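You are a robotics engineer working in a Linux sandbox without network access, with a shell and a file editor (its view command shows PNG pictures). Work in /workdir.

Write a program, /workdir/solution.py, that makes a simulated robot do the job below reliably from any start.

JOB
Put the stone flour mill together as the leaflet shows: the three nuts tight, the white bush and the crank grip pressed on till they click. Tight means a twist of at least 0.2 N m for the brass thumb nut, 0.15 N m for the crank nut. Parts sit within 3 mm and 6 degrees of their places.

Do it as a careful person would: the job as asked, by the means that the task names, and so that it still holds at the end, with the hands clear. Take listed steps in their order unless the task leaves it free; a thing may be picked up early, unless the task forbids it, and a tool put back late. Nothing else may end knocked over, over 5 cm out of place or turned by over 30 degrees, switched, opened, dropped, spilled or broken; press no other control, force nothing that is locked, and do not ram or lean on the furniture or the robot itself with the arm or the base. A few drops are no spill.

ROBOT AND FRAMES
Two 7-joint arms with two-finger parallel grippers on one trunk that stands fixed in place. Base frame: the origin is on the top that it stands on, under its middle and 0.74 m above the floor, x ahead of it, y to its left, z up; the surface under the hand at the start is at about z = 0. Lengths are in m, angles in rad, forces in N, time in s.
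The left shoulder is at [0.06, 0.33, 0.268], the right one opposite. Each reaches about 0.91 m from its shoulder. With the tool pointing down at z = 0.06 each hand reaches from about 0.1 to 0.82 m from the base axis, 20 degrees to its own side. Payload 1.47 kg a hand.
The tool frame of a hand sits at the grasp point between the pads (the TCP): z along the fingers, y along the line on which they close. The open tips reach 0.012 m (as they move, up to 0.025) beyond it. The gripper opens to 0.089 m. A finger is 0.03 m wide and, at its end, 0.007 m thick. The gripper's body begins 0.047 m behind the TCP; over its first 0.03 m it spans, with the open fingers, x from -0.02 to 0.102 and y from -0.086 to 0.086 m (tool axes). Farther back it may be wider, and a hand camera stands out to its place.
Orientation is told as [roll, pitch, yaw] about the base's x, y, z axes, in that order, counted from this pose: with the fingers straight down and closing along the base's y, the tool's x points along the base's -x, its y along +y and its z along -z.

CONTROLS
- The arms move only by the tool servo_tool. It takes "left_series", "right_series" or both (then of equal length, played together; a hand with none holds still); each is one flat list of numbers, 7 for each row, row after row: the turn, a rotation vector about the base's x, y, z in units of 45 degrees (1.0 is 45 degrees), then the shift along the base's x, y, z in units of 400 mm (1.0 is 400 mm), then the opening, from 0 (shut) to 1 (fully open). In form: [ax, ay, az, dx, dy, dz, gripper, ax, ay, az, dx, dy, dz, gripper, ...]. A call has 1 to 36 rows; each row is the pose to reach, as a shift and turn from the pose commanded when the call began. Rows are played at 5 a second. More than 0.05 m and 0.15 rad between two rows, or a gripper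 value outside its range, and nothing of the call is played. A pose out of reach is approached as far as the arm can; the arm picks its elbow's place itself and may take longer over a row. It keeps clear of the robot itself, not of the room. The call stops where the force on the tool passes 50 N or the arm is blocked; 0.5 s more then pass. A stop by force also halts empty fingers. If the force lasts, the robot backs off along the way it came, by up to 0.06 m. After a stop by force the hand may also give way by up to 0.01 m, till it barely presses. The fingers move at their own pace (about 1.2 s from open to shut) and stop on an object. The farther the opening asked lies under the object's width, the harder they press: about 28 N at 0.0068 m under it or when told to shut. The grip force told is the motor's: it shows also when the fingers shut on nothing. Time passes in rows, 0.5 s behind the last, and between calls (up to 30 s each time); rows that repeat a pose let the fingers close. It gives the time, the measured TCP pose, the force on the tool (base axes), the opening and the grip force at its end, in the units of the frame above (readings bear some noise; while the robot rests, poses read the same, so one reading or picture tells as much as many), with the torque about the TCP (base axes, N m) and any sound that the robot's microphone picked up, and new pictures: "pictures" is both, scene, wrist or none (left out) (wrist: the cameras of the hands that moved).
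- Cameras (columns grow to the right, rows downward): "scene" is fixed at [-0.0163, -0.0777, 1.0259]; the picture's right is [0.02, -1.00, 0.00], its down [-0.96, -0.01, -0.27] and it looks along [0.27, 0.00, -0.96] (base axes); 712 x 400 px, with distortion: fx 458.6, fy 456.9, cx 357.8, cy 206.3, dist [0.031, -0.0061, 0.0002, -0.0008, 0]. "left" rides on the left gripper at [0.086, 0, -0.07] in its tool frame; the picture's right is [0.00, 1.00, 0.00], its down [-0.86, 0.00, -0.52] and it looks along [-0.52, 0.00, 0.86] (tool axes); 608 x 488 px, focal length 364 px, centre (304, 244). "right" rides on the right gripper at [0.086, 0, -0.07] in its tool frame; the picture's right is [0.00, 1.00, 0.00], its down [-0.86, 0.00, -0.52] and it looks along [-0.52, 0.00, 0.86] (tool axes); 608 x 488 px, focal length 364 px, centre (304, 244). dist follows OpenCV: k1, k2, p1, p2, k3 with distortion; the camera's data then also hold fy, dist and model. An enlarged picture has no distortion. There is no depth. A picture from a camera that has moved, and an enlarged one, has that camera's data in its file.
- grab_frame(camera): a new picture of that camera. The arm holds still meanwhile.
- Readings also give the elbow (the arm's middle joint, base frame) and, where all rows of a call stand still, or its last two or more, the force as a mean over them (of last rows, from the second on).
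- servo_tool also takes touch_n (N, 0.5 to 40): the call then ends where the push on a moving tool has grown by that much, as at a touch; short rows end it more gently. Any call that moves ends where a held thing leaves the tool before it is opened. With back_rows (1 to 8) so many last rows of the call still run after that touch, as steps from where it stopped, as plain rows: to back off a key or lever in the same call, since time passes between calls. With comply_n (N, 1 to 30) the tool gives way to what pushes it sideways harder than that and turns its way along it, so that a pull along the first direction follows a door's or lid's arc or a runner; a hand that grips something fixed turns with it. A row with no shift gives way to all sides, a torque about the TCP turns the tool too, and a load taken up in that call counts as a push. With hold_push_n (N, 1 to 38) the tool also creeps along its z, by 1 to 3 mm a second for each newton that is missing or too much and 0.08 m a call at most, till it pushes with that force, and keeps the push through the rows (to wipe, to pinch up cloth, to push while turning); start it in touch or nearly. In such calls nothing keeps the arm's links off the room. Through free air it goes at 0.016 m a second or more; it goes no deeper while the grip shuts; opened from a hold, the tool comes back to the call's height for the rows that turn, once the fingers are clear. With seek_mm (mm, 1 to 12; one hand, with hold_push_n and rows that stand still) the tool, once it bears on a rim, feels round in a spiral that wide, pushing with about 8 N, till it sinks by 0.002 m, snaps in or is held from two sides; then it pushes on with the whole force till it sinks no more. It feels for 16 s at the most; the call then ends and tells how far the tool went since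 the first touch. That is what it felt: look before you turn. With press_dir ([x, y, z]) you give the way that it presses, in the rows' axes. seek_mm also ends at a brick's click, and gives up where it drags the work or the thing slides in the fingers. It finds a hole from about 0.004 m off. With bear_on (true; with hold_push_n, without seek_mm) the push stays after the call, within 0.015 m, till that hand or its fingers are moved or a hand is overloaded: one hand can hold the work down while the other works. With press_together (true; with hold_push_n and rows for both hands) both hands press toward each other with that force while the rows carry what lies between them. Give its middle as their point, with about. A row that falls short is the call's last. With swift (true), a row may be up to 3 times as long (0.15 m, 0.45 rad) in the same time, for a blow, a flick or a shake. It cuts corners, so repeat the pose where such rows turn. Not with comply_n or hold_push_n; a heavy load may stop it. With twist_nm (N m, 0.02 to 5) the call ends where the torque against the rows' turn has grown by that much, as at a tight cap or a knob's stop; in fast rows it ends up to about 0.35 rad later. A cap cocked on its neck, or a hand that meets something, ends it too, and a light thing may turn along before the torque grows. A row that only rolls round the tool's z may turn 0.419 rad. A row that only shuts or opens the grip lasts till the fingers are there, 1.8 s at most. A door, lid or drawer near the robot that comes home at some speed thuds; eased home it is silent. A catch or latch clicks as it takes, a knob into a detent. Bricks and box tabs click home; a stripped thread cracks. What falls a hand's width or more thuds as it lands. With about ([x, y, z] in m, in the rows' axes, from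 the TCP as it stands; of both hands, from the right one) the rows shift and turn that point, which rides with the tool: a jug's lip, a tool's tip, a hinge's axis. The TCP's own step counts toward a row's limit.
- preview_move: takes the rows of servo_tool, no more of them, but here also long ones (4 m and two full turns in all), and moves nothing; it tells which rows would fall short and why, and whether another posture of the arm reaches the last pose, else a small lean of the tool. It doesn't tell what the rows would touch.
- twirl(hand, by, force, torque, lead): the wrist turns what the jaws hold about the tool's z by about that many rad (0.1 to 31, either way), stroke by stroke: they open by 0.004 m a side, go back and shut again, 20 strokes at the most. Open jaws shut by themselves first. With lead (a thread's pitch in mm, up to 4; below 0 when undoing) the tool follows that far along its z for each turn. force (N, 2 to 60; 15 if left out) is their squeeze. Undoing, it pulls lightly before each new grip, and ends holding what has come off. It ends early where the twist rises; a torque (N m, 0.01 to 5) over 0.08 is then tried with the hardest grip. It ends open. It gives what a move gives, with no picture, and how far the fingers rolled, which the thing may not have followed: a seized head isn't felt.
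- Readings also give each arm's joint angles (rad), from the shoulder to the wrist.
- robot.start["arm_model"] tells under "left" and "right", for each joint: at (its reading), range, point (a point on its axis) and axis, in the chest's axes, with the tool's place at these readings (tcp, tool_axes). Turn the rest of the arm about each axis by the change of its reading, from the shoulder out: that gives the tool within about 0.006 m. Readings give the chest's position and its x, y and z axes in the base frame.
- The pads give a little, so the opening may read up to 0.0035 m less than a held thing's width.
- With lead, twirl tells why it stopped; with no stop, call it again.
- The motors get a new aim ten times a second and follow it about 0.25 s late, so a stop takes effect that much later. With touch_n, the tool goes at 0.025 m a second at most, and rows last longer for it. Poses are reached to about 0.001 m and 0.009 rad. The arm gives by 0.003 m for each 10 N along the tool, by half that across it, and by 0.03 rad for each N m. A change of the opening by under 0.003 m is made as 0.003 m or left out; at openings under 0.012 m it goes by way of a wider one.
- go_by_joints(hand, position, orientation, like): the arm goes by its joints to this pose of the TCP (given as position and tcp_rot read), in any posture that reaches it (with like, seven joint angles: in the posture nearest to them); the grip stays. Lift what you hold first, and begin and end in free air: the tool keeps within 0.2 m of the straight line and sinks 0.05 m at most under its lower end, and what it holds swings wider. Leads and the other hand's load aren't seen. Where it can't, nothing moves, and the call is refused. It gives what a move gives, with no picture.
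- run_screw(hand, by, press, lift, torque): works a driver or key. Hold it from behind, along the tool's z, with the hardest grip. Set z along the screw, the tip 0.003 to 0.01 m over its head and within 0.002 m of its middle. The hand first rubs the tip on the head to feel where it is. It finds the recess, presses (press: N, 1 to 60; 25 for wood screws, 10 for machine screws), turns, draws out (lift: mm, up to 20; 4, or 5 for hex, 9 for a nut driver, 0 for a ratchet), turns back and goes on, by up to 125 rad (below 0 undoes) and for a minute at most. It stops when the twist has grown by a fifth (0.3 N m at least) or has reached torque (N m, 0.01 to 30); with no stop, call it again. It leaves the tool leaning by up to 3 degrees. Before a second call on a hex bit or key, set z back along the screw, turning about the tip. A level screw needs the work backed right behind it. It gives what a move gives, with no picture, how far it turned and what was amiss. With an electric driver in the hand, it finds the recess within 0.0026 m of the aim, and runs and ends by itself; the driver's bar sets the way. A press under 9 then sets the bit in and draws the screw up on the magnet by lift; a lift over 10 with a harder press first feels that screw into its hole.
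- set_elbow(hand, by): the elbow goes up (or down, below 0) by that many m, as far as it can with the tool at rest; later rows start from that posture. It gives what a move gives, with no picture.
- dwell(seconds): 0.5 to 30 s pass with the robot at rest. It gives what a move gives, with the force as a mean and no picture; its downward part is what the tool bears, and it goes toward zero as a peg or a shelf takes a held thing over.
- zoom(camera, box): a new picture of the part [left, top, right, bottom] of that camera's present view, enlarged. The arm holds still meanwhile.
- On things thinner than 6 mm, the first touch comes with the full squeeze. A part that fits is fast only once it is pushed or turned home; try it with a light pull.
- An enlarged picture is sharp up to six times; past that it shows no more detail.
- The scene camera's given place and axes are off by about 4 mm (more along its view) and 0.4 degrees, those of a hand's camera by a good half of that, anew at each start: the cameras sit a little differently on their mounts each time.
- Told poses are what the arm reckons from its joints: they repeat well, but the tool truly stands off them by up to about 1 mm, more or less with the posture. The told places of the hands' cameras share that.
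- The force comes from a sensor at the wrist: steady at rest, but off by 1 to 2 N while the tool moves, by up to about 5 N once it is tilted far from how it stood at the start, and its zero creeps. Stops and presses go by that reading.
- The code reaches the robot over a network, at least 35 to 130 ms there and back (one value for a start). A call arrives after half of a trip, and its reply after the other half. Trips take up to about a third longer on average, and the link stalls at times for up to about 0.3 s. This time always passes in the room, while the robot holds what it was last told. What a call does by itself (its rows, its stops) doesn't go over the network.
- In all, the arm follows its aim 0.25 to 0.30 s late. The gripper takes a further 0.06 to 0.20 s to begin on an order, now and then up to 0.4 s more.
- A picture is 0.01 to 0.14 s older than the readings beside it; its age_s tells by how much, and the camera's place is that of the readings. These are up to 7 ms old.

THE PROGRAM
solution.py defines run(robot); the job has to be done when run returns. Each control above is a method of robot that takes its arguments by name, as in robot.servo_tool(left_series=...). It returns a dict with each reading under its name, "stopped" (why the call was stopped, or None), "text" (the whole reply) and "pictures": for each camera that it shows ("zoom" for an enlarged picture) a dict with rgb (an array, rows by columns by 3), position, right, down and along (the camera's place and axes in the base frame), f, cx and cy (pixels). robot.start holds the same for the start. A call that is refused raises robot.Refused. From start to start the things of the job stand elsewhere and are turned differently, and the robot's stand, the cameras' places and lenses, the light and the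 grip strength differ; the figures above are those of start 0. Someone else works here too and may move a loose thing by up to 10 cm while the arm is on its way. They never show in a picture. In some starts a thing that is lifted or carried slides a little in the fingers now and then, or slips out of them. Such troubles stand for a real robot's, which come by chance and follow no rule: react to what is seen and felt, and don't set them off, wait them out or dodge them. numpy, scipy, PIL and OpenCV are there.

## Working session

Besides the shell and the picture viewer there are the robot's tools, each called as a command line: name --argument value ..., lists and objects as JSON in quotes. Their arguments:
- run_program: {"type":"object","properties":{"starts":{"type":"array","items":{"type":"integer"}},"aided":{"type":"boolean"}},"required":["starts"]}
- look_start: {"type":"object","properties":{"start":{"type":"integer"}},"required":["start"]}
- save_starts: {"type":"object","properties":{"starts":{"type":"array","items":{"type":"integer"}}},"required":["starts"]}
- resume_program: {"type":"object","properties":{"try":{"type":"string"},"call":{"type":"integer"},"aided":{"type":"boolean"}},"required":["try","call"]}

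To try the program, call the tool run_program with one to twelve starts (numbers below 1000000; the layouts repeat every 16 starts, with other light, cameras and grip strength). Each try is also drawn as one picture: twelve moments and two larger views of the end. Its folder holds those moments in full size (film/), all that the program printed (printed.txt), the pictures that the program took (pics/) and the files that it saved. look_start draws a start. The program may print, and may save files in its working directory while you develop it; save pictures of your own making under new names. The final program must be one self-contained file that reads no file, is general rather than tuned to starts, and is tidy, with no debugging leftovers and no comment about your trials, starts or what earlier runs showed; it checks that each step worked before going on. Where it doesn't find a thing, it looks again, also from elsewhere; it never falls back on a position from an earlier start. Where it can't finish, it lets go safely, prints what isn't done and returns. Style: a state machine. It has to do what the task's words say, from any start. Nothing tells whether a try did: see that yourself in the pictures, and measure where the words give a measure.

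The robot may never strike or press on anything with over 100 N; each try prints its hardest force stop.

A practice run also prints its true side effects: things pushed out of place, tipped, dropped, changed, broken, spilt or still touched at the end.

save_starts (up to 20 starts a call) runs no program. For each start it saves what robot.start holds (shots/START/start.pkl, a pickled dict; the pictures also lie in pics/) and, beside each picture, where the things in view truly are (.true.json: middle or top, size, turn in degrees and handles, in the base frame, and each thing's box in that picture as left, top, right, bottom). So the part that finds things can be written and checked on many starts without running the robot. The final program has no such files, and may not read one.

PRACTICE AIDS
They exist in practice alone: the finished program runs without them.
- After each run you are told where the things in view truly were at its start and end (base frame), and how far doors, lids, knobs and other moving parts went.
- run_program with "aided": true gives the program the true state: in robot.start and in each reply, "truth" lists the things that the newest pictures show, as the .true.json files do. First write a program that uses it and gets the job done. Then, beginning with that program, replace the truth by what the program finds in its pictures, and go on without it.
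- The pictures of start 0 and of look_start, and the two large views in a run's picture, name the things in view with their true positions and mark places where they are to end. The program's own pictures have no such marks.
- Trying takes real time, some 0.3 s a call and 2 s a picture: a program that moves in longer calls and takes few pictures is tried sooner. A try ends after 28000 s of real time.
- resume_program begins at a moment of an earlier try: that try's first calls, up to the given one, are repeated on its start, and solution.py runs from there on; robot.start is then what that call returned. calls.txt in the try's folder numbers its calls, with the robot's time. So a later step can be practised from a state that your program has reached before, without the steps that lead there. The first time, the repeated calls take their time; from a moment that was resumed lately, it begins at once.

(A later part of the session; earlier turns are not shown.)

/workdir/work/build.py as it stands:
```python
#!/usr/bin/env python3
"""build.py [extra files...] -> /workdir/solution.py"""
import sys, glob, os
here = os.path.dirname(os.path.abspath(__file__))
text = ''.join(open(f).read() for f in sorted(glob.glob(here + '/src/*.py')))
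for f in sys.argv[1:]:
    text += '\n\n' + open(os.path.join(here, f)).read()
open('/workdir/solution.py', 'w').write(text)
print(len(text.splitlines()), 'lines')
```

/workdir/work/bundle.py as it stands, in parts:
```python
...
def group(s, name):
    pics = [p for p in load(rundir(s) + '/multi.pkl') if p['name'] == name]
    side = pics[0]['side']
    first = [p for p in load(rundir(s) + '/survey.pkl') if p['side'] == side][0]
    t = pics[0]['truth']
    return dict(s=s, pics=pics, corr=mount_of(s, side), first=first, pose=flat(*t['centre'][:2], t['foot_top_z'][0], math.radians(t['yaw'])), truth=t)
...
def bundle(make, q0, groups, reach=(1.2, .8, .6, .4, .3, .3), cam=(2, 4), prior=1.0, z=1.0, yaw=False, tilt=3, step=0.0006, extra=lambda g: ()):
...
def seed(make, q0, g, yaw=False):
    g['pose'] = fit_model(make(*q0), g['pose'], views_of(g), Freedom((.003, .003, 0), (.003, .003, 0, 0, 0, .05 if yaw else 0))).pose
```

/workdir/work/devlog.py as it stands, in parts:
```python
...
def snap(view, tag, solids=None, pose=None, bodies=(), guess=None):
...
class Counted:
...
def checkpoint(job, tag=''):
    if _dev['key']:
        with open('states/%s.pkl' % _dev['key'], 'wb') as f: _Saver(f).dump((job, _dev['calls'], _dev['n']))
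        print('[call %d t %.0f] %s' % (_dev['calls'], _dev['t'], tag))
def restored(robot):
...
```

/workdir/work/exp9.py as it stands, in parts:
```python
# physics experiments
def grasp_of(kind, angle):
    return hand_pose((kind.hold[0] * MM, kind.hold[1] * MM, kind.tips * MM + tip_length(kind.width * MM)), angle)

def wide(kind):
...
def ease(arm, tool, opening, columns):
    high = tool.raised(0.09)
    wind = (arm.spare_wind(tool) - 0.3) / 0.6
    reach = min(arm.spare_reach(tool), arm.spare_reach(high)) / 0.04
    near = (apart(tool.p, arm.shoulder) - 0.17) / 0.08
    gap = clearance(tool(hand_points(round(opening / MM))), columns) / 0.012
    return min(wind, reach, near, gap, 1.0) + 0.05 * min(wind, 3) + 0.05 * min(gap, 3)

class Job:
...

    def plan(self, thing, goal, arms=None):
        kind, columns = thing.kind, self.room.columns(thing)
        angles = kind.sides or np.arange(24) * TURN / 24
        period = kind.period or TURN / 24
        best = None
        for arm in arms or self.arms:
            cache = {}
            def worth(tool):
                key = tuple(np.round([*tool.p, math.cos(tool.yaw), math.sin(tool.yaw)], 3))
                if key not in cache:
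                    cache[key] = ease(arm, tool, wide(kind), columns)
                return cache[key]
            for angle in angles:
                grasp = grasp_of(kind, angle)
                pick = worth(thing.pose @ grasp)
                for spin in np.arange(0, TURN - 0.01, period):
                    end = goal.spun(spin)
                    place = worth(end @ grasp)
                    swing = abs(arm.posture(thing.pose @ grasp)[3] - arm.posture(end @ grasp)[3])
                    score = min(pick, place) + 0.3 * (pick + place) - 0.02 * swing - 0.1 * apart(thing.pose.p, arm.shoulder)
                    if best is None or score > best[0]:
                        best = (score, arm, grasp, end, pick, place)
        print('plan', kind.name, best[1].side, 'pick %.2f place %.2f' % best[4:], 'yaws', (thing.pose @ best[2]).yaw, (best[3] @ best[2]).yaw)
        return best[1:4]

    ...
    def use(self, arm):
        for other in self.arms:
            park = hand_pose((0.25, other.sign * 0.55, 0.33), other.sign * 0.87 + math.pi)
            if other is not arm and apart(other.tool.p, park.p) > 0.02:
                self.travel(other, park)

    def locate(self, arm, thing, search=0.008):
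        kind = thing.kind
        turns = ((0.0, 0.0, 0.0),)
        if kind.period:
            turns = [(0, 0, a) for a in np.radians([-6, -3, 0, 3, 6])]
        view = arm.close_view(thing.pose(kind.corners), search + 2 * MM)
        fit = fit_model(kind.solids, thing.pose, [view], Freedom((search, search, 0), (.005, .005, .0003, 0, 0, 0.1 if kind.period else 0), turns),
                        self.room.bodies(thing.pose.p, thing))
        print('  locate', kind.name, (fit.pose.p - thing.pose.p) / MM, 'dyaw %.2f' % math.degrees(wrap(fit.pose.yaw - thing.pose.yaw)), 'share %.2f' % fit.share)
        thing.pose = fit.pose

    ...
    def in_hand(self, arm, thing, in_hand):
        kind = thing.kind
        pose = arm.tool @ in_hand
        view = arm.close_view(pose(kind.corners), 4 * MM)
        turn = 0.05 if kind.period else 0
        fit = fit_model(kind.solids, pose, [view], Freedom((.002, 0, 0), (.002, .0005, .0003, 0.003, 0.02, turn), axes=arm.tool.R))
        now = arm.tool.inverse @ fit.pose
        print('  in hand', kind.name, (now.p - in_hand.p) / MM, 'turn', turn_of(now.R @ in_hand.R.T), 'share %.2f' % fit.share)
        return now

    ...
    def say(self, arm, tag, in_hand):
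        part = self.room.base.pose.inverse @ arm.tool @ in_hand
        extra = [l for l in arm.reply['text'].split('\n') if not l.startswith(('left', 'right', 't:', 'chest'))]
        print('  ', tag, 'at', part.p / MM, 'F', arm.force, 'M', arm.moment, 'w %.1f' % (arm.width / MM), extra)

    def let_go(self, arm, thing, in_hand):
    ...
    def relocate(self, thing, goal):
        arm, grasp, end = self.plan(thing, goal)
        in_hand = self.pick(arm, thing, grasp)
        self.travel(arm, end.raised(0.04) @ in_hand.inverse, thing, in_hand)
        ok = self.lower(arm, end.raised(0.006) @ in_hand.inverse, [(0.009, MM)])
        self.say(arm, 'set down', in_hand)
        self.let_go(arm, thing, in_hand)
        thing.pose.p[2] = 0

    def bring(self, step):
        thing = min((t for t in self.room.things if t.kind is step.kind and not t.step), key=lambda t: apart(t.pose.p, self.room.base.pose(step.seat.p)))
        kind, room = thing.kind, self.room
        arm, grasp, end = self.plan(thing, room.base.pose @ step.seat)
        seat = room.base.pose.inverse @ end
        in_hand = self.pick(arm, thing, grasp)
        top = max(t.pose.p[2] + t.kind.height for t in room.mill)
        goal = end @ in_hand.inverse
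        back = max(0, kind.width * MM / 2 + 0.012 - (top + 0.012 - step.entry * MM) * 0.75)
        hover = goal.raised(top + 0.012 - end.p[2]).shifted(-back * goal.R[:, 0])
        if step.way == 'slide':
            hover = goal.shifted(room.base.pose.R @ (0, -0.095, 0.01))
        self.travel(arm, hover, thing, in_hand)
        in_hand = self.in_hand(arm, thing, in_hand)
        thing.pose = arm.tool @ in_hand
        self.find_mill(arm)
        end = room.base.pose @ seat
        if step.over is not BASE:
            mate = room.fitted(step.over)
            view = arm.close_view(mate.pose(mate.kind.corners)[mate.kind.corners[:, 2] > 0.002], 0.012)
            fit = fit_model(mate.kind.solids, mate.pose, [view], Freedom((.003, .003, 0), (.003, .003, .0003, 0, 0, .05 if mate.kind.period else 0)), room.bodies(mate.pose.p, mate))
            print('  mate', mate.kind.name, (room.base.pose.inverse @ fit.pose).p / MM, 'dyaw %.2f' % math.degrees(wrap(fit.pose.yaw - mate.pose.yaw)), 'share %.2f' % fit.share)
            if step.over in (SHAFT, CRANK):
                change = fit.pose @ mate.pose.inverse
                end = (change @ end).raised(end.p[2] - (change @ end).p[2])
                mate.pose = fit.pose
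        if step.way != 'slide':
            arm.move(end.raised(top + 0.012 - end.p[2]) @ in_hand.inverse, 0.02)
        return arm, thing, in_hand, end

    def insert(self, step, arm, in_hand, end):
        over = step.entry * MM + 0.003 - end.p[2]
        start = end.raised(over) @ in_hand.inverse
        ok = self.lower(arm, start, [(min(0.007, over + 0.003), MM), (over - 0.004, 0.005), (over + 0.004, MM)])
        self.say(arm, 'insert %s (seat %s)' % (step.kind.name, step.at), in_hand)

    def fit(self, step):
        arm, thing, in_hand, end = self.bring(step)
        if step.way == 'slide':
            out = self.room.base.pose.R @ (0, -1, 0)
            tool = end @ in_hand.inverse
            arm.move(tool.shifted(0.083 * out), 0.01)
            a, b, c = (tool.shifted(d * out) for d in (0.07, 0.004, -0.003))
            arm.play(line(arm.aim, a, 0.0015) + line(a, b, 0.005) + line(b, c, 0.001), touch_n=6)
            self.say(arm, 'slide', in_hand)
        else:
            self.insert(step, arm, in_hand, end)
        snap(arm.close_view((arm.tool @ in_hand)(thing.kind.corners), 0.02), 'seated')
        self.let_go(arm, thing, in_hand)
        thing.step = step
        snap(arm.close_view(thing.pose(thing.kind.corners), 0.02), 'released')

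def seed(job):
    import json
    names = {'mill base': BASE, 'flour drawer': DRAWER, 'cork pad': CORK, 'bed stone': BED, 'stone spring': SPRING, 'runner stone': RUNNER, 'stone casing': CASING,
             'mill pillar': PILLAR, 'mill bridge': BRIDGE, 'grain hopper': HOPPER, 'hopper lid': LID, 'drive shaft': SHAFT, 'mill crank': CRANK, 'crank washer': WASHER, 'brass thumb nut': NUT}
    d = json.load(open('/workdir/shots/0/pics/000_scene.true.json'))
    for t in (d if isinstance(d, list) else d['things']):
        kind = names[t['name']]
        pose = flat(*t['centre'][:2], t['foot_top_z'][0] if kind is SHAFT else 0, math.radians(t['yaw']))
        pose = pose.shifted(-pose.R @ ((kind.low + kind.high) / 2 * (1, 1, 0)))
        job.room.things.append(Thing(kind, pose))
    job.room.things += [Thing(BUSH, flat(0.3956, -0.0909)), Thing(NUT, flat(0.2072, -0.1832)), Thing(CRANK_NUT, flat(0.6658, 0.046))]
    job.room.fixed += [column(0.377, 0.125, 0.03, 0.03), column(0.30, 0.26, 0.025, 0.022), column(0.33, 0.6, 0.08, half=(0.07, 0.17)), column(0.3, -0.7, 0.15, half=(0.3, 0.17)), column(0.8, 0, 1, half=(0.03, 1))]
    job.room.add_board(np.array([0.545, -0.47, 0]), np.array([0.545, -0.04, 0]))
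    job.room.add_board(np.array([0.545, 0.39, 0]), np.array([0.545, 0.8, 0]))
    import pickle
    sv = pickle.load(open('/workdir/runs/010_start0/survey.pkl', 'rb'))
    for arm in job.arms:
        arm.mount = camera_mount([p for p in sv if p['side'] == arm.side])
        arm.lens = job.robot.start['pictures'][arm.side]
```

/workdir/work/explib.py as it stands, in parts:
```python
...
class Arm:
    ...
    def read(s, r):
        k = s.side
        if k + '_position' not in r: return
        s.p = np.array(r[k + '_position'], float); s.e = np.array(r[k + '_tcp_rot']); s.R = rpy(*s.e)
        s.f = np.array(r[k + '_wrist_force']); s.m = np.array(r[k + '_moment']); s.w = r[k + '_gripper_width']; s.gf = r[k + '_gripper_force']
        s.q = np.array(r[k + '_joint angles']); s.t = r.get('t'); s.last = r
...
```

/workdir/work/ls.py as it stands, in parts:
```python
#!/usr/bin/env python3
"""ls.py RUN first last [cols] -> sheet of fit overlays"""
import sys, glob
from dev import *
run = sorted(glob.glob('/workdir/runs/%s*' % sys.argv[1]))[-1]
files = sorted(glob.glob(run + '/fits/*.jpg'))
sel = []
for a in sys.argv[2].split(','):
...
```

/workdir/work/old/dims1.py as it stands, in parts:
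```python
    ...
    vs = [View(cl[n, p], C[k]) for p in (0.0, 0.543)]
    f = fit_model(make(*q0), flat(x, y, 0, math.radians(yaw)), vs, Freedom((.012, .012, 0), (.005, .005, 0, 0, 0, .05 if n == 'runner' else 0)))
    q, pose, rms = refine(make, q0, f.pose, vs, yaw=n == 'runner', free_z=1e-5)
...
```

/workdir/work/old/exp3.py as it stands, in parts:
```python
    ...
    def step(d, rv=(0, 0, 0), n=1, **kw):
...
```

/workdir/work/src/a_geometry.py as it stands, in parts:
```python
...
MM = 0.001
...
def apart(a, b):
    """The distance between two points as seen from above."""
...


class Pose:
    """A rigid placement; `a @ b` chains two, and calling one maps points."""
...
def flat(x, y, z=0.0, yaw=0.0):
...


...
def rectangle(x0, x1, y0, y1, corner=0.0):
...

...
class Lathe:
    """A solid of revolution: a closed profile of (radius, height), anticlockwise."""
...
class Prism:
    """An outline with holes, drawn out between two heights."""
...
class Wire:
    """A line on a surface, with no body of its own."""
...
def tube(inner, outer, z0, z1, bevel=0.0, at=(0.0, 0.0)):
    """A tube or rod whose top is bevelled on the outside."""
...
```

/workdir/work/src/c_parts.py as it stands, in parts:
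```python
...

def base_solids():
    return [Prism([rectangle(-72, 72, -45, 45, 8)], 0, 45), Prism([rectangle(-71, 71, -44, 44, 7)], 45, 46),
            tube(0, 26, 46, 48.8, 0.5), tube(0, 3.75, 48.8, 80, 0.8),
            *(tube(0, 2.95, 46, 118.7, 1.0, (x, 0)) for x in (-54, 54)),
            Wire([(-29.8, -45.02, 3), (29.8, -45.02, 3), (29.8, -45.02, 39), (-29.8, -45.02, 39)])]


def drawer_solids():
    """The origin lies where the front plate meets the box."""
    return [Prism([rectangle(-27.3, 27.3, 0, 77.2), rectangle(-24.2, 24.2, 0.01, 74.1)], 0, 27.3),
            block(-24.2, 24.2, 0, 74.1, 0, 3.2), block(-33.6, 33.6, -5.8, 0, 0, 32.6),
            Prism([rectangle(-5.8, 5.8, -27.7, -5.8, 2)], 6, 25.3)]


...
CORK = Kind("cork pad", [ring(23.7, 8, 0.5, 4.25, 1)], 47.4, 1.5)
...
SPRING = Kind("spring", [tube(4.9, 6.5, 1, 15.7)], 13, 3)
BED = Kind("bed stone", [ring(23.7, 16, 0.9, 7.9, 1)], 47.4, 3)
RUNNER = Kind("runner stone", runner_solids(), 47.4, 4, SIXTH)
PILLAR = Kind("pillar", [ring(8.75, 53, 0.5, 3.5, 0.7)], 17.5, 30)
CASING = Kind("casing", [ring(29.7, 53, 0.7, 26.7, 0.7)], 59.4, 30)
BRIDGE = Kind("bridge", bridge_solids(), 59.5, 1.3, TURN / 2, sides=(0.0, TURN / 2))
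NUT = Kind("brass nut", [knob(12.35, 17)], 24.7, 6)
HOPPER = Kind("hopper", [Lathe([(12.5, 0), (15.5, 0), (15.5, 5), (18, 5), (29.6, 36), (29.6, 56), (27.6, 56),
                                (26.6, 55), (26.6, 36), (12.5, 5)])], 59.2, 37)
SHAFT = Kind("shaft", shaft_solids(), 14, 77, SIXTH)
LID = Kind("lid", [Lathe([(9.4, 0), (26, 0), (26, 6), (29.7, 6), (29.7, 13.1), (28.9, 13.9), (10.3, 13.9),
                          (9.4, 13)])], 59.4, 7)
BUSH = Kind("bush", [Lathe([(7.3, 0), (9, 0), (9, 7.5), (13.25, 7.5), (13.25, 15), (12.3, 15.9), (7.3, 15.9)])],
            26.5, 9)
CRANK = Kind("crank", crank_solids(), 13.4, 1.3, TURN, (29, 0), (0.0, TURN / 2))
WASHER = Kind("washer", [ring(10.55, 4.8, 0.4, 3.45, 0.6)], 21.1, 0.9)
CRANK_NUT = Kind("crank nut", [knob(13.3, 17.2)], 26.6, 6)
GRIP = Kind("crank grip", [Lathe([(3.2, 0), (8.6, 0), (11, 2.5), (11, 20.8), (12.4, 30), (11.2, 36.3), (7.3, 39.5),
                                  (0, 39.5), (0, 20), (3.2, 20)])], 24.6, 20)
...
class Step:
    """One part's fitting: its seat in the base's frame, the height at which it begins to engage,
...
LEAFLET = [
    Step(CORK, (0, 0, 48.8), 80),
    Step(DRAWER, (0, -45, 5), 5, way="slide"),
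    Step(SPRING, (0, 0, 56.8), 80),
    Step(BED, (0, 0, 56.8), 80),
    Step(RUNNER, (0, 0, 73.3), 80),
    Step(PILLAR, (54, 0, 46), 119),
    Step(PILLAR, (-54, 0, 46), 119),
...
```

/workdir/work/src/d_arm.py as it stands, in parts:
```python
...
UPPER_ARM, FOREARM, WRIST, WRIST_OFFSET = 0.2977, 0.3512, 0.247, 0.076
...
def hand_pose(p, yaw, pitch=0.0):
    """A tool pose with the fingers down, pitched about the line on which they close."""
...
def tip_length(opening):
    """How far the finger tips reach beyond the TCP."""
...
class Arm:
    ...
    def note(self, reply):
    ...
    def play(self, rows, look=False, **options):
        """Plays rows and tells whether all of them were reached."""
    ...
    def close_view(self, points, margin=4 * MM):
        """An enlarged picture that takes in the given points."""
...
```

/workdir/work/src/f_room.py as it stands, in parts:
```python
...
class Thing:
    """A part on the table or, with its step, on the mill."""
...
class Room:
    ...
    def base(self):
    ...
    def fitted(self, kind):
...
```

View /workdir/work/m.png

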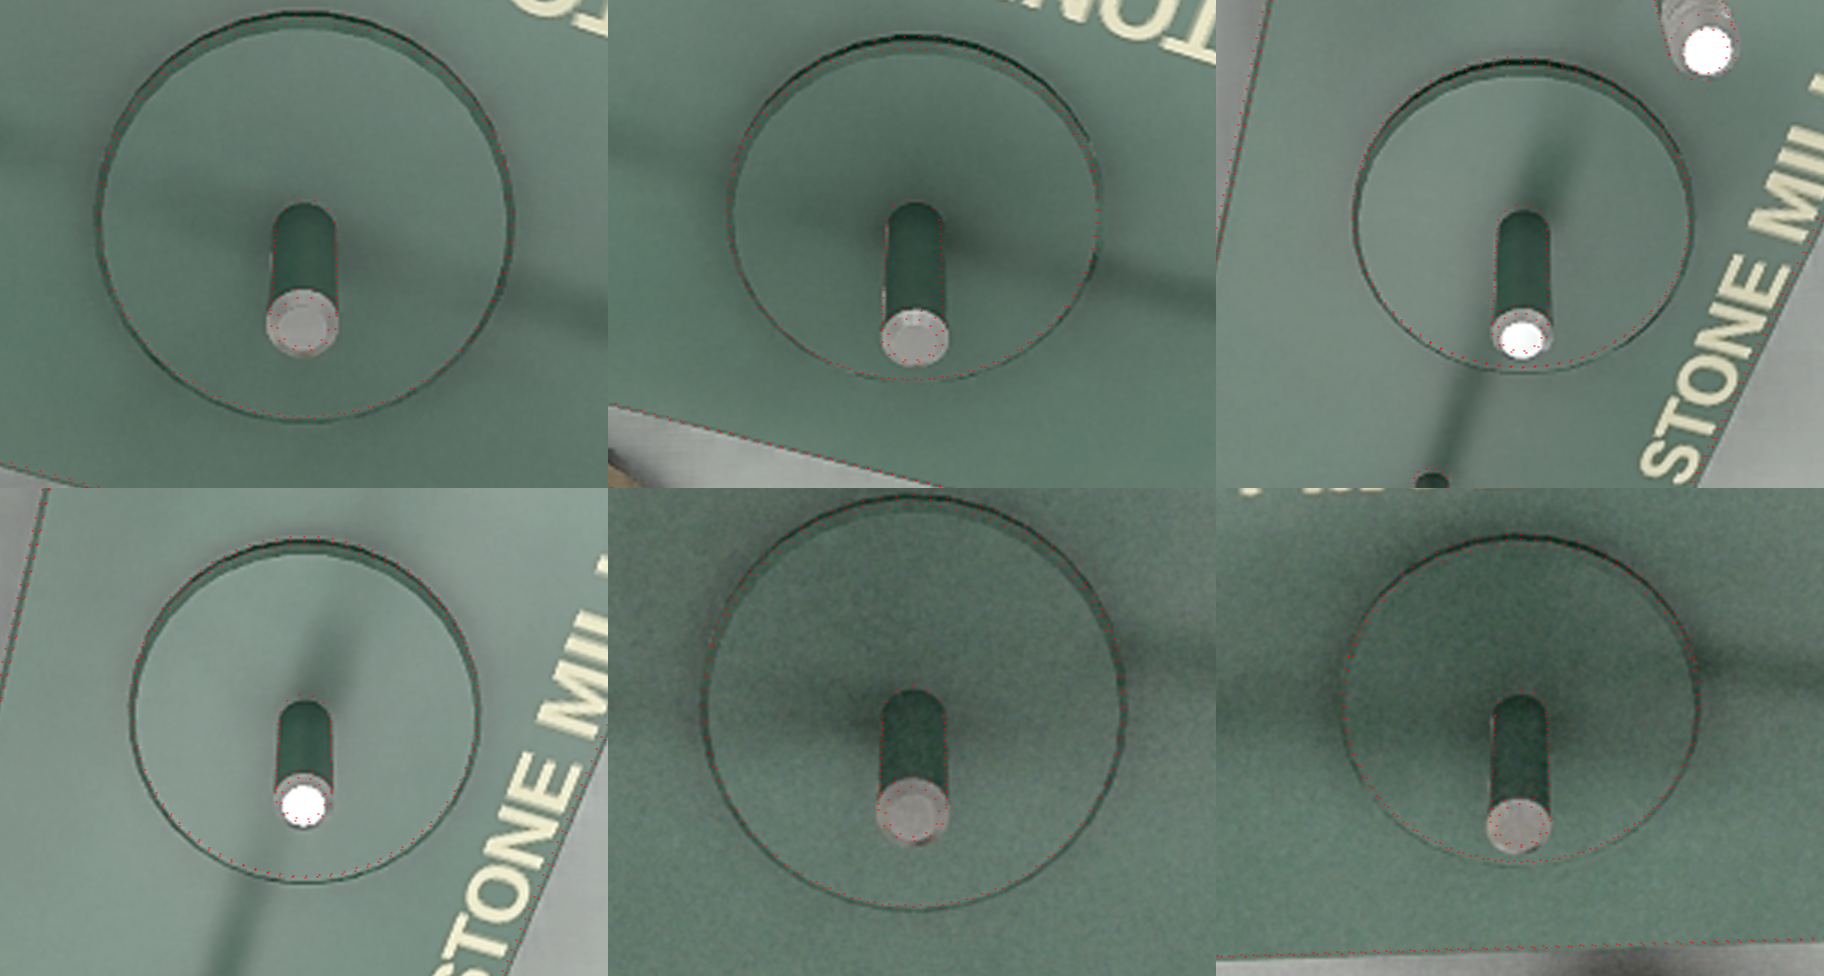

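```bash
cd /workdir/work; python3 - <<'E'
from dev import *
from bundle import *
def make(R, zb, r, zt, rs, zs, b, top, zst):
    return [Prism([rectangle(-72, 72, -45, 45, 8)], 0, top-1), Prism([rectangle(-71, 71, -44, 44, 7)], top-1, top),
            Lathe([(0,top),(R,top),(R,zb),(r,zt),(0,zt)]), tube(0, rs, zt, zs, b),
            *(tube(0, 2.95, top, zst, 1.0, (x, 0)) for x in (-54, 54))]
q0=(26,49,25,50.5,3.75,80.3,0.9,46,118.7)
G=[group(s,'mill base') for s in (8,9,14)]
for g in G: seed(make,q0,g,True)
print(bundle(make,q0,G,yaw=True,z=0.3,step=0.001))
for g in G: print(g['acc'])
E
```

```text
(array([ 26.302,  45.958,  24.992,  49.465,   3.935,  80.377,   1.227,  45.473, 117.545]), 0.14603821551841578)
[-0.283  0.088 -0.004 -0.682 -0.928 -3.417 -0.025  0.055  1.138  3.076  0.172  4.591]
[ 0.083 -0.089  0.108  0.259 -0.296  0.5   -0.124 -0.098  1.331  1.728 -0.102  0.114]
[-0.288  0.684  0.022 -1.536 -0.657 -0.173 -0.013 -0.533  0.827 -2.267  1.174  0.689]
```

```bash
cd /workdir/work; python3 - <<'E'
s=open('src/c_parts.py').read()
s=s.replace("tube(0, 26, 46, 48.8, 0.5), tube(0, 3.75, 48.8, 80, 0.8),","tube(0, 26.1, 46, 50.5, 1.2), tube(0, 3.9, 50.5, 80.8, 1.2),")
s=s.replace("Step(CORK, (0, 0, 48.8), 80)","Step(CORK, (0, 0, 51), 81)").replace("(0, 0, 56.8), 80)","(0, 0, 59), 81)").replace("(0, 0, 73.3), 80)","(0, 0, 75.5), 81)")
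open('src/c_parts.py','w').write(s)
s=open('exp9.py').read()
s=s.replace(".005, .005, .0003, 0, 0,",".005, .005, 0, 0, 0,").replace(".003, .003, .0003, 0, 0",".003, .003, 0, 0, 0").replace("(.002, .0005, .0003, 0.003","(.002, .0005, 0, 0.003")
s=s.replace("""def grasp_of(kind, angle):
    return hand_pose((kind.hold[0] * MM, kind.hold[1] * MM, kind.tips * MM + tip_length(kind.width * MM)), angle)
""","""def grasp_of(kind, angle, pitch=0.0):
    tip = hand_pose((kind.hold[0] * MM, kind.hold[1] * MM, max(kind.tips * MM, MM + 0.015 * abs(math.sin(pitch)))), angle, pitch)
    return tip @ Pose((0, 0, -tip_length(kind.width * MM)))
""")
s=s.replace("""    near = (apart(tool.p, arm.shoulder) - 0.17) / 0.08
""","""    wrist = tool((0, 0, -WRIST))
    near = min((apart(wrist, other.shoulder) - 0.18) / 0.04 for other in ARMS)
""")
s=s.replace("def plan(self, thing, goal, arms=None):","def plan(self, thing, goal, arms=None, pitches=(0.0,)):\n        global ARMS; ARMS = self.arms")
s=s.replace("""            for angle in angles:
                grasp = grasp_of(kind, angle)""","""            for angle, pitch in [(a, p) for a in angles for p in pitches]:
                grasp = grasp_of(kind, angle, pitch)""")
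s=s.replace("- 0.02 * swing -","- 0.02 * swing - abs(pitch) -")
s=s.replace("arm, grasp, end = self.plan(thing, goal)\n","arm, grasp, end = self.plan(thing, goal, pitches=(0, 0.2, -0.2, 0.35, -0.35))\n")
s=s.replace("park = hand_pose((0.25, other.sign * 0.55, 0.33), other.sign * 0.87 + math.pi)","park = hand_pose((0.28, other.sign * 0.73, 0.34), other.sign * 1.07 + math.pi)")
s=s.replace("force=6","force=12").replace("(over - 0.004, 0.005), (over + 0.004, MM)","(over - 0.005, 0.005), (over + 0.006, MM)")
s=s.replace("Thing(BUSH, flat(0.3956, -0.0909)), Thing(NUT, flat(0.2072, -0.1832)), Thing(CRANK_NUT, flat(0.6658, 0.046))","Thing(BUSH, flat(0.394, -0.091)), Thing(NUT, flat(0.206, -0.181)), Thing(CRANK_NUT, flat(0.662, 0.049))")
open('exp9.py','w').write(s)
E
cat > run9.py <<'E'
def run(robot):
    robot = Counted(robot)
    job = restored(robot)
    def loose(kind): return [t for t in job.room.things if t.kind is kind and not t.step]
    job.room.fitted(CORK).pose.p[:] = job.room.base.pose((0, 0, 0.051)); job.room.fitted(SPRING).pose.p[:] = job.room.base.pose((0, 0, 0.059))
    job.room.base.pose.p[2] = 0
    job.relocate(loose(BED)[0], flat(0.39, 0.32)); checkpoint(job, 'moved bed')
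    job.fit(LEAFLET[3]); checkpoint(job, 'bed')
    job.relocate(loose(RUNNER)[0], flat(0.39, 0.32)); checkpoint(job, 'moved runner')
    for i in (4, 5, 6, 7, 8):
        job.fit(LEAFLET[i]); checkpoint(job, LEAFLET[i].kind.name)
E
python3 build.py devlog.py exp9.py run9.py
```

```text
1203 lines
```

resume_program --try "013_start0" --call 43

```text
start 0: the program ran to its end; ended at 281 s after 159 calls; force stops 0; side effects: none; picture: runs/018_start0/film.png
truly, at the start (base frame, m): mill base middle [0.313, 0.021, 0.06], turned 7.0 degrees; flour drawer middle [0.187, -0.286, 0.017], turned -141.0 degrees; cork pad middle [0.133, 0.039, 0.004], turned 16.0 degrees; bed stone middle [0.173, 0.271, 0.008], turned -176.0 degrees; stone spring middle [0.182, 0.167, 0.008], turned 134.0 degrees; runner stone middle [0.103, 0.164, 0.01], turned -118.0 degrees; stone casing middle [0.588, 0.067, 0.026], turned -161.0 degrees; mill pillar middle [0.32, -0.136, 0.027], turned 153.0 degrees; mill pillar middle [0.317, -0.077, 0.027], turned 51.0 degrees; mill bridge middle [0.481, 0.043, 0.004], turned 79.0 degrees; grain hopper middle [0.375, -0.322, 0.028], turned -171.0 degrees; hopper lid middle [0.319, -0.222, 0.007], turned 124.0 degrees; drive shaft middle [0.377, 0.125, 0.062], turned -120.0 degrees; mill crank middle [0.413, -0.182, 0.013], turned -87.0 degrees; crank washer middle [0.453, 0.235, 0.003], turned -80.0 degrees; brass thumb nut middle [0.075, -0.087, 0.009], turned 62.0 degrees
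truly, at the end (base frame, m): mill base middle [0.313, 0.021, 0.06], turned 7.0 degrees; flour drawer middle [0.187, -0.286, 0.017], turned -141.0 degrees; cork pad middle [0.313, 0.02, 0.055], turned -9.0 degrees; bed stone middle [0.313, 0.021, 0.067], turned 157.0 degrees; stone spring middle [0.313, 0.021, 0.067], turned 107.0 degrees; runner stone middle [0.313, 0.021, 0.085], turned -173.0 degrees; stone casing middle [0.313, 0.021, 0.073], turned -173.0 degrees; mill pillar middle [0.259, 0.015, 0.074], turned 172.0 degrees; mill pillar middle [0.366, 0.027, 0.074], turned 36.0 degrees; mill bridge middle [0.312, 0.021, 0.104], turned 6.0 degrees; hopper lid middle [0.319, -0.222, 0.007], turned 124.0 degrees; drive shaft middle [0.377, 0.125, 0.062], turned -120.0 degrees; crank washer middle [0.453, 0.235, 0.003], turned -80.0 degrees; brass thumb nut middle [0.075, -0.087, 0.009], turned 62.0 degrees; brass thumb nut middle [0.206, -0.181, 0.009], turned -85.0 degrees; shaft bush middle [0.394, -0.091, 0.008], turned -124.0 degrees
0.93
   insert pillar (seat (54, 0, 46)) at [54.44  0.16 47.2 ] F [0.7 0.1 0.6] M [0.02 0.06 0.02] w 18.0 ["stopped in row 34 (right hand): the force on the tool changed by as much as was asked; the commanded pose now lies on the row's line, as far along as the tool got"]
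[call 137 t 190] pillar
plan pillar right pick 1.29 place 1.21 yaws 2.9321531433504737 -3.0290011567254997
  locate pillar [ 0.04 -0.14  0.  ] dyaw 0.00 share 0.90
  locate pillar [ 0.45 -0.1   0.  ] dyaw 0.00 share 0.91
  picked pillar True width 18.0 off [-0.01 -0.09  0.2 ] F [0.7 0.  0.1] 27.5
  lifted F [ 0.2 -0.1 -0.1] M [0.02 0.03 0.  ]
  in hand pillar [-0.17  0.13  0.  ] turn [-0.  0. -0.] share 0.88
  base [-0.52 -0.55  0.  ] dyaw 0.11 share 0.96
   insert pillar (seat (-54, 0, 46)) at [-53.22   0.22  47.2 ] F [ 0.8 -0.4  1.2] M [-0.07  0.08  0.02] w 18.0 ["stopped in row 34 (right hand): the force on the tool changed by as much as was asked; the commanded pose now lies on the row's line, as far along as the tool got"]
[call 157 t 216] pillar
plan casing left pick 1.29 place 1.21 yaws 2.6878070480712672 2.470755600741136
  locate casing [0.47 0.05 0.  ] dyaw 0.00 share 0.62
  locate casing [-0.13 -0.43  0.  ] dyaw 0.00 share 0.60
  picked casing True width 59.6 off [ 0.21  0.04 -0.03] F [-0.3  0.   0.2] 27.4
  lifted F [-0.3  0.1 -0.9] M [-0.02 -0.03  0.  ]
  in hand casing [-0.19  0.15  0.  ] turn [-0. -0.  0.] share 0.59
  base [1.23 0.06 0.  ] dyaw -0.09 share 0.91
   insert casing (seat (0, 0, 46)) at [ 0.22 -0.32 46.8 ] F [-0.2  0.4  0.7] M [-0.04  0.01  0.01] w 59.6 ["stopped in row 33 (left hand): the force on the tool changed by as much as was asked; the commanded pose now lies on the row's line, as far along as the tool got"]
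[call 179 t 248] casing
plan bridge right pick 1.24 place 0.96 yaws -1.762782544514273 -3.0285911632764093
  locate bridge [0.1  0.22 0.  ] dyaw -0.18 share 0.74
  locate bridge [-0.   -0.17  0.  ] dyaw -0.11 share 0.73
  picked bridge True width 58.8 off [ 0.17 -0.28  0.09] F [ 0.4 -0.3  0.2] 27.1
  lifted F [ 0.5 -0.3 -1. ] M [0.04 0.08 0.  ]
  in hand bridge [ 0.08 -0.01 -0.  ] turn [ 0.  0. -0.] share 0.74
  base [-1.63  0.19  0.  ] dyaw 0.01 share 0.88
   insert bridge (seat (0, 0, 99)) at [  0.55  -0.09 100.  ] F [ 1.3 -0.6  1.1] M [0.03 0.01 0.01] w 58.8 ["stopped in row 23 (right hand): the force on the tool changed by as much as was asked; the commanded pose now lies on the row's line, as far along as the tool got"]
[call 202 t 281] bridge
```

```bash
cd /workdir/work; sed 's/\["stopped in row \([0-9]*\).*/[stop \1]/' ../runs/018_start0/printed.txt | head -48; python3 ls.py 018 seated,released,runner 5 364
```

```text
here [56.3  12.12]
restored /workdir/runs/013_start0/states/56.30_12.114.pkl
plan bed stone left pick 1.27 place 1.30 yaws 2.426007660272118 2.879793265790643
  locate bed stone [ 0.4  -0.36  0.  ] dyaw 0.00 share 0.71
  locate bed stone [ 0.43 -0.05  0.  ] dyaw 0.00 share 0.70
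  picked bed stone True width 47.2 off [ 0.12 -0.21  0.22] F [-0.8  0.2  0.5] 27.4
  lifted F [-0.6  0.1 -0.6] M [ 0.   -0.1  -0.02]
   set down at [110.79 288.79  -0.09] F [-4.2  0.2  9.1] M [ 0.05 -0.08  0.02] w 47.2 []
[call 60 t 83] moved bed
plan bed stone left pick 1.30 place 0.99 yaws -2.3549803456983796 2.9927451071877114
  locate bed stone [-0.39  0.08  0.  ] dyaw 0.00 share 0.73
  locate bed stone [0.2  0.13 0.  ] dyaw 0.00 share 0.74
  picked bed stone True width 48.0 off [ 0.48  0.62 -0.18] F [-0.5  0.   0.1] 26.8
  lifted F [-0.2  0.2 -0.9] M [-0.03 -0.04  0.01]
  in hand bed stone [-0.36  0.02 -0.  ] turn [ 0.    0.01 -0.  ] share 0.67
  base [0.75 0.3  0.  ] dyaw -0.05 share 0.89
   insert bed stone (seat (0, 0, 59)) at [ 0.39 -0.07 59.  ] F [-0.8  0.3  0.8] M [ 0.01 -0.07  0.01] w 48.0 [stop 32]
[call 80 t 110] bed
plan runner stone left pick 1.30 place 1.30 yaws 2.1293016874330815 2.0943951023931944
  locate runner stone [ 0.36 -0.78  0.  ] dyaw 0.08 share 0.59
  locate runner stone [-0.11  0.15  0.  ] dyaw 0.41 share 0.69
  picked runner stone True width 48.0 off [ 0.14  0.41 -0.05] F [-0.6  0.4  0.6] 27.6
  lifted F [-0.3  0.1 -0.9] M [ 0.   -0.04 -0.01]
   set down at [110.11 288.6    0.09] F [-2.9  0.4  6.4] M [-0.01 -0.02  0.  ] w 48.0 []
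[call 96 t 134] moved runner
plan runner stone left pick 1.30 place 1.08 yaws -2.3537530709635472 2.9919156766606556
  locate runner stone [-0.    0.47  0.  ] dyaw 0.16 share 0.63
  locate runner stone [-0.09 -0.08  0.  ] dyaw -0.13 share 0.76
  picked runner stone True width 48.0 off [ 0.2  -0.27 -0.28] F [-0.2  0.1  0.2] 27.7
  lifted F [-0.4  0.1 -0.9] M [-0.02 -0.06 -0.01]
  in hand runner stone [0.06 0.04 0.  ] turn [ 0.   -0.    0.02] share 0.78
  base [-0.23  0.07  0.  ] dyaw 0.06 share 0.86
   insert runner stone (seat (0, 0, 75.5)) at [ 0.23 -0.47 75.7 ] F [-0.4  0.2  0.7] M [ 0.02 -0.04  0.01] w 48.0 [stop 26]
[call 116 t 160] runner stone
plan pillar right pick 1.21 place 1.21 yaws -2.513274122871835 -2.766638876153284
  locate pillar [-0.61  0.12  0.  ] dyaw 0.00 share 0.91
  locate pillar [ 0.17 -0.46  0.  ] dyaw 0.00 share 0.89
  picked pillar True width 18.0 off [-0.12  0.31 -0.3 ] F [0.5 0.2 0. ] 27.6
  lifted F [ 0.1 -0.1  0. ] M [0.01 0.02 0.  ]
  in hand pillar [-0.18  0.17 -0.  ] turn [-0. -0.  0.] share 0.91
  base [-0.6   0.09  0.  ] dyaw -0.03 share 0.93
   insert pillar (seat (54, 0, 46)) at [54.44  0.16 47.2 ] F [0.7 0.1 0.6] M [0.02 0.06 0.02] w 18.0 [stop 34]
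[call 137 t 190] pillar
plan pillar right pick 1.29 place 1.21 yaws 2.9321531433504737 -3.0290011567254997
  locate pillar [ 0.04 -0.14  0.  ] dyaw 0.00 share 0.90
  locate pillar [ 0.45 -0.1   0.  ] dyaw 0.00 share 0.91
  picked pillar True width 18.0 off [-0.01 -0.09  0.2 ] F [0.7 0.  0.1] 27.5
  lifted F [ 0.2 -0.1 -0.1] M [0.02 0.03 0.  ]
17 of 40
```

View /workdir/work/m.png

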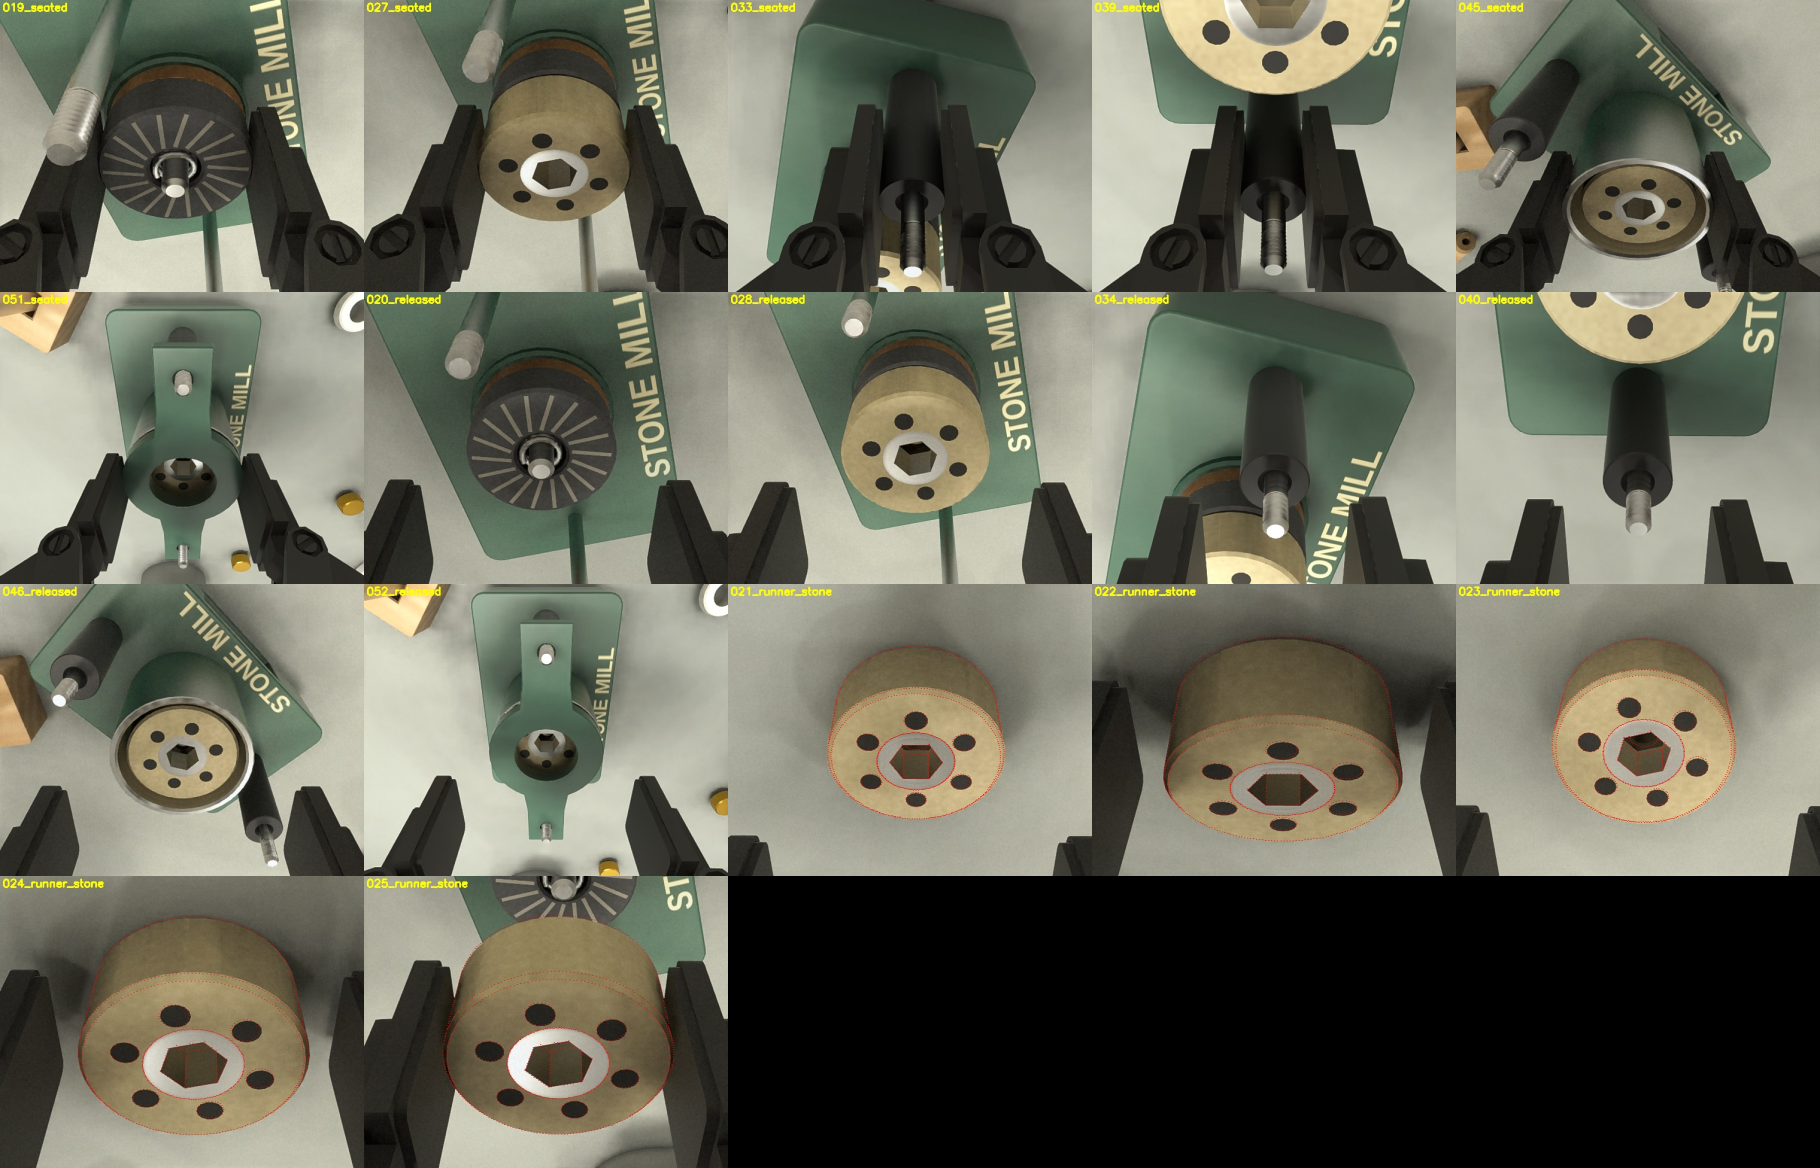

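```bash
cd /workdir/work; python3 - <<'E'
s=open('src/c_parts.py').read()
a=s.index("def base_solids"); b=s.index("def drawer_solids")
s=s[:a]+'''def base_solids():
    return [Prism([rectangle(-72, 72, -45, 45, 8)], 0, 46), Prism([rectangle(-71, 71, -44, 44, 7)], 46, 47),
            tube(0, 26.1, 47, 51, 1.2), tube(0, 3.9, 51, 81.5, 1.2),
            *(tube(0, 2.95, 47, 119.3, 1.0, (x, 0)) for x in (-54, 54)),
            Wire([(-29.8, -45.02, 3), (29.8, -45.02, 3), (29.8, -45.02, 39), (-29.8, -45.02, 39)])]


'''+s[b:]
a=s.index("    Step(PILLAR, (54"); 
s=s[:a]+'''    Step(PILLAR, (54, 0, 47), 119),
    Step(PILLAR, (-54, 0, 47), 119),
    Step(CASING, (0, 0, 47), 95.5),
    Step(BRIDGE, (0, 0, 100), 119),
    Step(NUT, (54, 0, 107.7), 119, way="screw", twist=0.2),
    Step(NUT, (-54, 0, 107.7), 119, way="screw", twist=0.2),
    Step(HOPPER, (0, 0, 102.7), 107.7, BRIDGE, BRIDGE),
    Step(SHAFT, (0, 0, 85.5), 95.5, RUNNER, RUNNER),
    Step(LID, (0, 0, 152.7), 200, SHAFT, HOPPER),
    Step(BUSH, (0, 0, 159), 200, SHAFT, LID, "press"),
    Step(CRANK, (0, 0, 178.6), 200, SHAFT, SHAFT),
    Step(WASHER, (0, 0, 186.3), 200, SHAFT, SHAFT),
    Step(CRANK_NUT, (0, 0, 191.1), 200, SHAFT, SHAFT, "screw", 0.15),
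    Step(GRIP, (72, 0, 186.3), 204, CRANK, CRANK, "press"),
]
'''
open('src/c_parts.py','w').write(s)
s=open('exp9.py').read()
s=s.replace("""        extra = [l for l in arm.reply['text'].split('\\n') if not l.startswith(('left', 'right', 't:', 'chest'))]
""","""        extra = [l.replace("the force on the tool changed by as much as was asked; the commanded pose now lies on the row's line, as far along as the tool got", 'touch') for l in arm.reply['text'].split('\\n') if not l.startswith(('left_', 'right_', 't:', 'chest'))]
""")
s=s.replace("print('  ', tag, 'at', part.p / MM,","print('  ', tag, 't', arm.reply['t'], 'at', part.p / MM, 'q7 %.2f' % arm.joints[6],")
s=s.replace("""        else:
            self.insert(step, arm, in_hand, end)
""","""        else:
            self.insert(step, arm, in_hand, end)
        if step.way == 'screw':
            self.screw(step, arm, in_hand, thing)
        if step.way == 'press':
            self.press(step, arm, in_hand, thing)
""")
s=s.replace("    def fit(self, step):","""    def screw(self, step, arm, in_hand, thing):
        checkpoint(self, 'before screw')
        for i in range(5):
            reply = arm.note(self.robot.twirl(hand=arm.side, by=31, torque=step.twist + 0.1, lead=1))
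            arm.aim = arm.tool
            arm.opening = arm.width
            self.say(arm, 'twirl', in_hand)
            snap(arm.close_view((arm.tool @ in_hand)(thing.kind.corners), 0.02), 'twirled')
            if reply['stopped']: break

    def press(self, step, arm, in_hand, thing):
        checkpoint(self, 'before press')
        arm.play([arm.aim] * 12, hold_push_n=25)
        self.say(arm, 'press', in_hand)

    def fit(self, step):""")
open('exp9.py','w').write(s)
E
cat > run9.py <<'E'
def run(robot):
    robot = Counted(robot)
    job = restored(robot)
    def loose(kind): return [t for t in job.room.things if t.kind is kind and not t.step]
    job.fit(LEAFLET[9]); checkpoint(job, 'nut')
E
python3 build.py devlog.py exp9.py run9.py
```

```text
1216 lines
```

resume_program --try "018_start0" --call 202

```text
start 0: the program ran to its end; ended at 466 s after 25 calls; force stops 0; side effects: none; picture: runs/019_start0/film.png
truly, at the start (base frame, m): mill base middle [0.313, 0.021, 0.06], turned 7.0 degrees; flour drawer middle [0.187, -0.286, 0.017], turned -141.0 degrees; cork pad middle [0.133, 0.039, 0.004], turned 16.0 degrees; bed stone middle [0.173, 0.271, 0.008], turned -176.0 degrees; stone spring middle [0.182, 0.167, 0.008], turned 134.0 degrees; runner stone middle [0.103, 0.164, 0.01], turned -118.0 degrees; stone casing middle [0.588, 0.067, 0.026], turned -161.0 degrees; mill pillar middle [0.32, -0.136, 0.027], turned 153.0 degrees; mill pillar middle [0.317, -0.077, 0.027], turned 51.0 degrees; mill bridge middle [0.481, 0.043, 0.004], turned 79.0 degrees; grain hopper middle [0.375, -0.322, 0.028], turned -171.0 degrees; hopper lid middle [0.319, -0.222, 0.007], turned 124.0 degrees; drive shaft middle [0.377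, 0.125, 0.062], turned -120.0 degrees; mill crank middle [0.413, -0.182, 0.013], turned -87.0 degrees; crank washer middle [0.453, 0.235, 0.003], turned -80.0 degrees; brass thumb nut middle [0.075, -0.087, 0.009], turned 62.0 degrees
truly, at the end (base frame, m): mill base middle [0.313, 0.021, 0.06], turned 7.0 degrees; flour drawer middle [0.187, -0.286, 0.017], turned -141.0 degrees; cork pad middle [0.313, 0.02, 0.055], turned -9.0 degrees; bed stone middle [0.313, 0.021, 0.067], turned 157.0 degrees; stone spring middle [0.313, 0.021, 0.067], turned 107.0 degrees; runner stone middle [0.313, 0.021, 0.085], turned -173.0 degrees; stone casing middle [0.313, 0.021, 0.073], turned -173.0 degrees; mill pillar middle [0.259, 0.015, 0.074], turned 172.0 degrees; mill pillar middle [0.366, 0.027, 0.073], turned 36.0 degrees; mill bridge middle [0.312, 0.021, 0.104], turned 6.0 degrees; grain hopper middle [0.375, -0.322, 0.028], turned -171.0 degrees; hopper lid middle [0.319, -0.222, 0.007], turned 124.0 degrees; drive shaft middle [0.377, 0.125, 0.062], turned -120.0 degrees; mill crank middle [0.413, -0.182, 0.013], turned -87.0 degrees; crank washer middle [0.453, 0.235, 0.003], turned -80.0 degrees; brass thumb nut middle [0.075, -0.087, 0.009], turned 62.0 degrees
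here [281.2   11.93]
restored /workdir/runs/018_start0/states/281.10_11.928.pkl
plan brass nut right pick 1.00 place 0.79 yaws -2.094395102393196 -1.981188121263027
  locate brass nut [-1.54  2.58  0.  ] dyaw 0.00 share 0.78
  locate brass nut [ 0.01 -0.06  0.  ] dyaw 0.00 share 0.88
  picked brass nut True width 25.6 off [-0.01  0.16  0.01] F [ 0.1 -0.3  0.7] 28.1
  lifted F [ 0.7 -0.4 -0.7] M [0.06 0.11 0.  ]
  in hand brass nut [-0.35 -0.03 -0.  ] turn [ 0.   -0.03 -0.  ] share 0.93
  base [ 0.86  0.5  -0.  ] dyaw 0.06 share 0.92
   insert brass nut (seat (54, 0, 107.7)) t 300.8 at [ 54.33   0.11 114.  ] q7 -0.31 F [0.9 0.3 0.1] M [0.04 0.08 0.03] w 25.2 ["right joints allow a turn about the tool's z of: [3.316, -2.793]", 'stopped in row 17 (right hand): touch']
[call 217 t 301] before screw
   twirl t 365.6 at [ 54.36  -0.76 111.42] q7 2.70 F [ 0.4 -0.3 -0.1] M [0.04 0.06 0.  ] w 38.4 ['fingers rolled: 18.675', 'strokes: 7']
   twirl t 428.0 at [ 54.61  -0.11 108.12] q7 2.72 F [ 0.4 -0.1 -0.3] M [0.02 0.06 0.  ] w 38.4 ['fingers rolled: 15.708', 'strokes: 6']
   twirl t 462.6 at [ 54.12  -0.76 106.9 ] q7 0.20 F [ 0.2 -0.5 -0.1] M [0.07 0.02 0.01] w 38.8 ['fingers rolled: 3.56', 'strokes: 4', 'stopped: the twist at the wrist rose to the torque asked for']
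[call 227 t 466] nut
```

```bash
cd /workdir/work; ls -l --time-style=full-iso ../runs/019_start0/fits | cut -c30-; python3 ls.py 019 nut,twirled,released 4 400
```

```text
2 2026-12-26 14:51:01.616724676 +0000 053_brass_nut.jpg
6 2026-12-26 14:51:05.047734678 +0000 054_brass_nut.jpg
8 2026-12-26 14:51:15.786491520 +0000 055_brass_nut.jpg
1 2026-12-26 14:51:16.573631803 +0000 056_base.jpg
0 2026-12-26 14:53:23.827333306 +0000 057_twirled.jpg
0 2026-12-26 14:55:33.470390899 +0000 058_twirled.jpg
3 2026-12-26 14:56:59.774588992 +0000 059_twirled.jpg
9 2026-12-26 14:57:00.516748648 +0000 060_seated.jpg
2 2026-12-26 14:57:06.714193933 +0000 061_released.jpg
7 of 9
```

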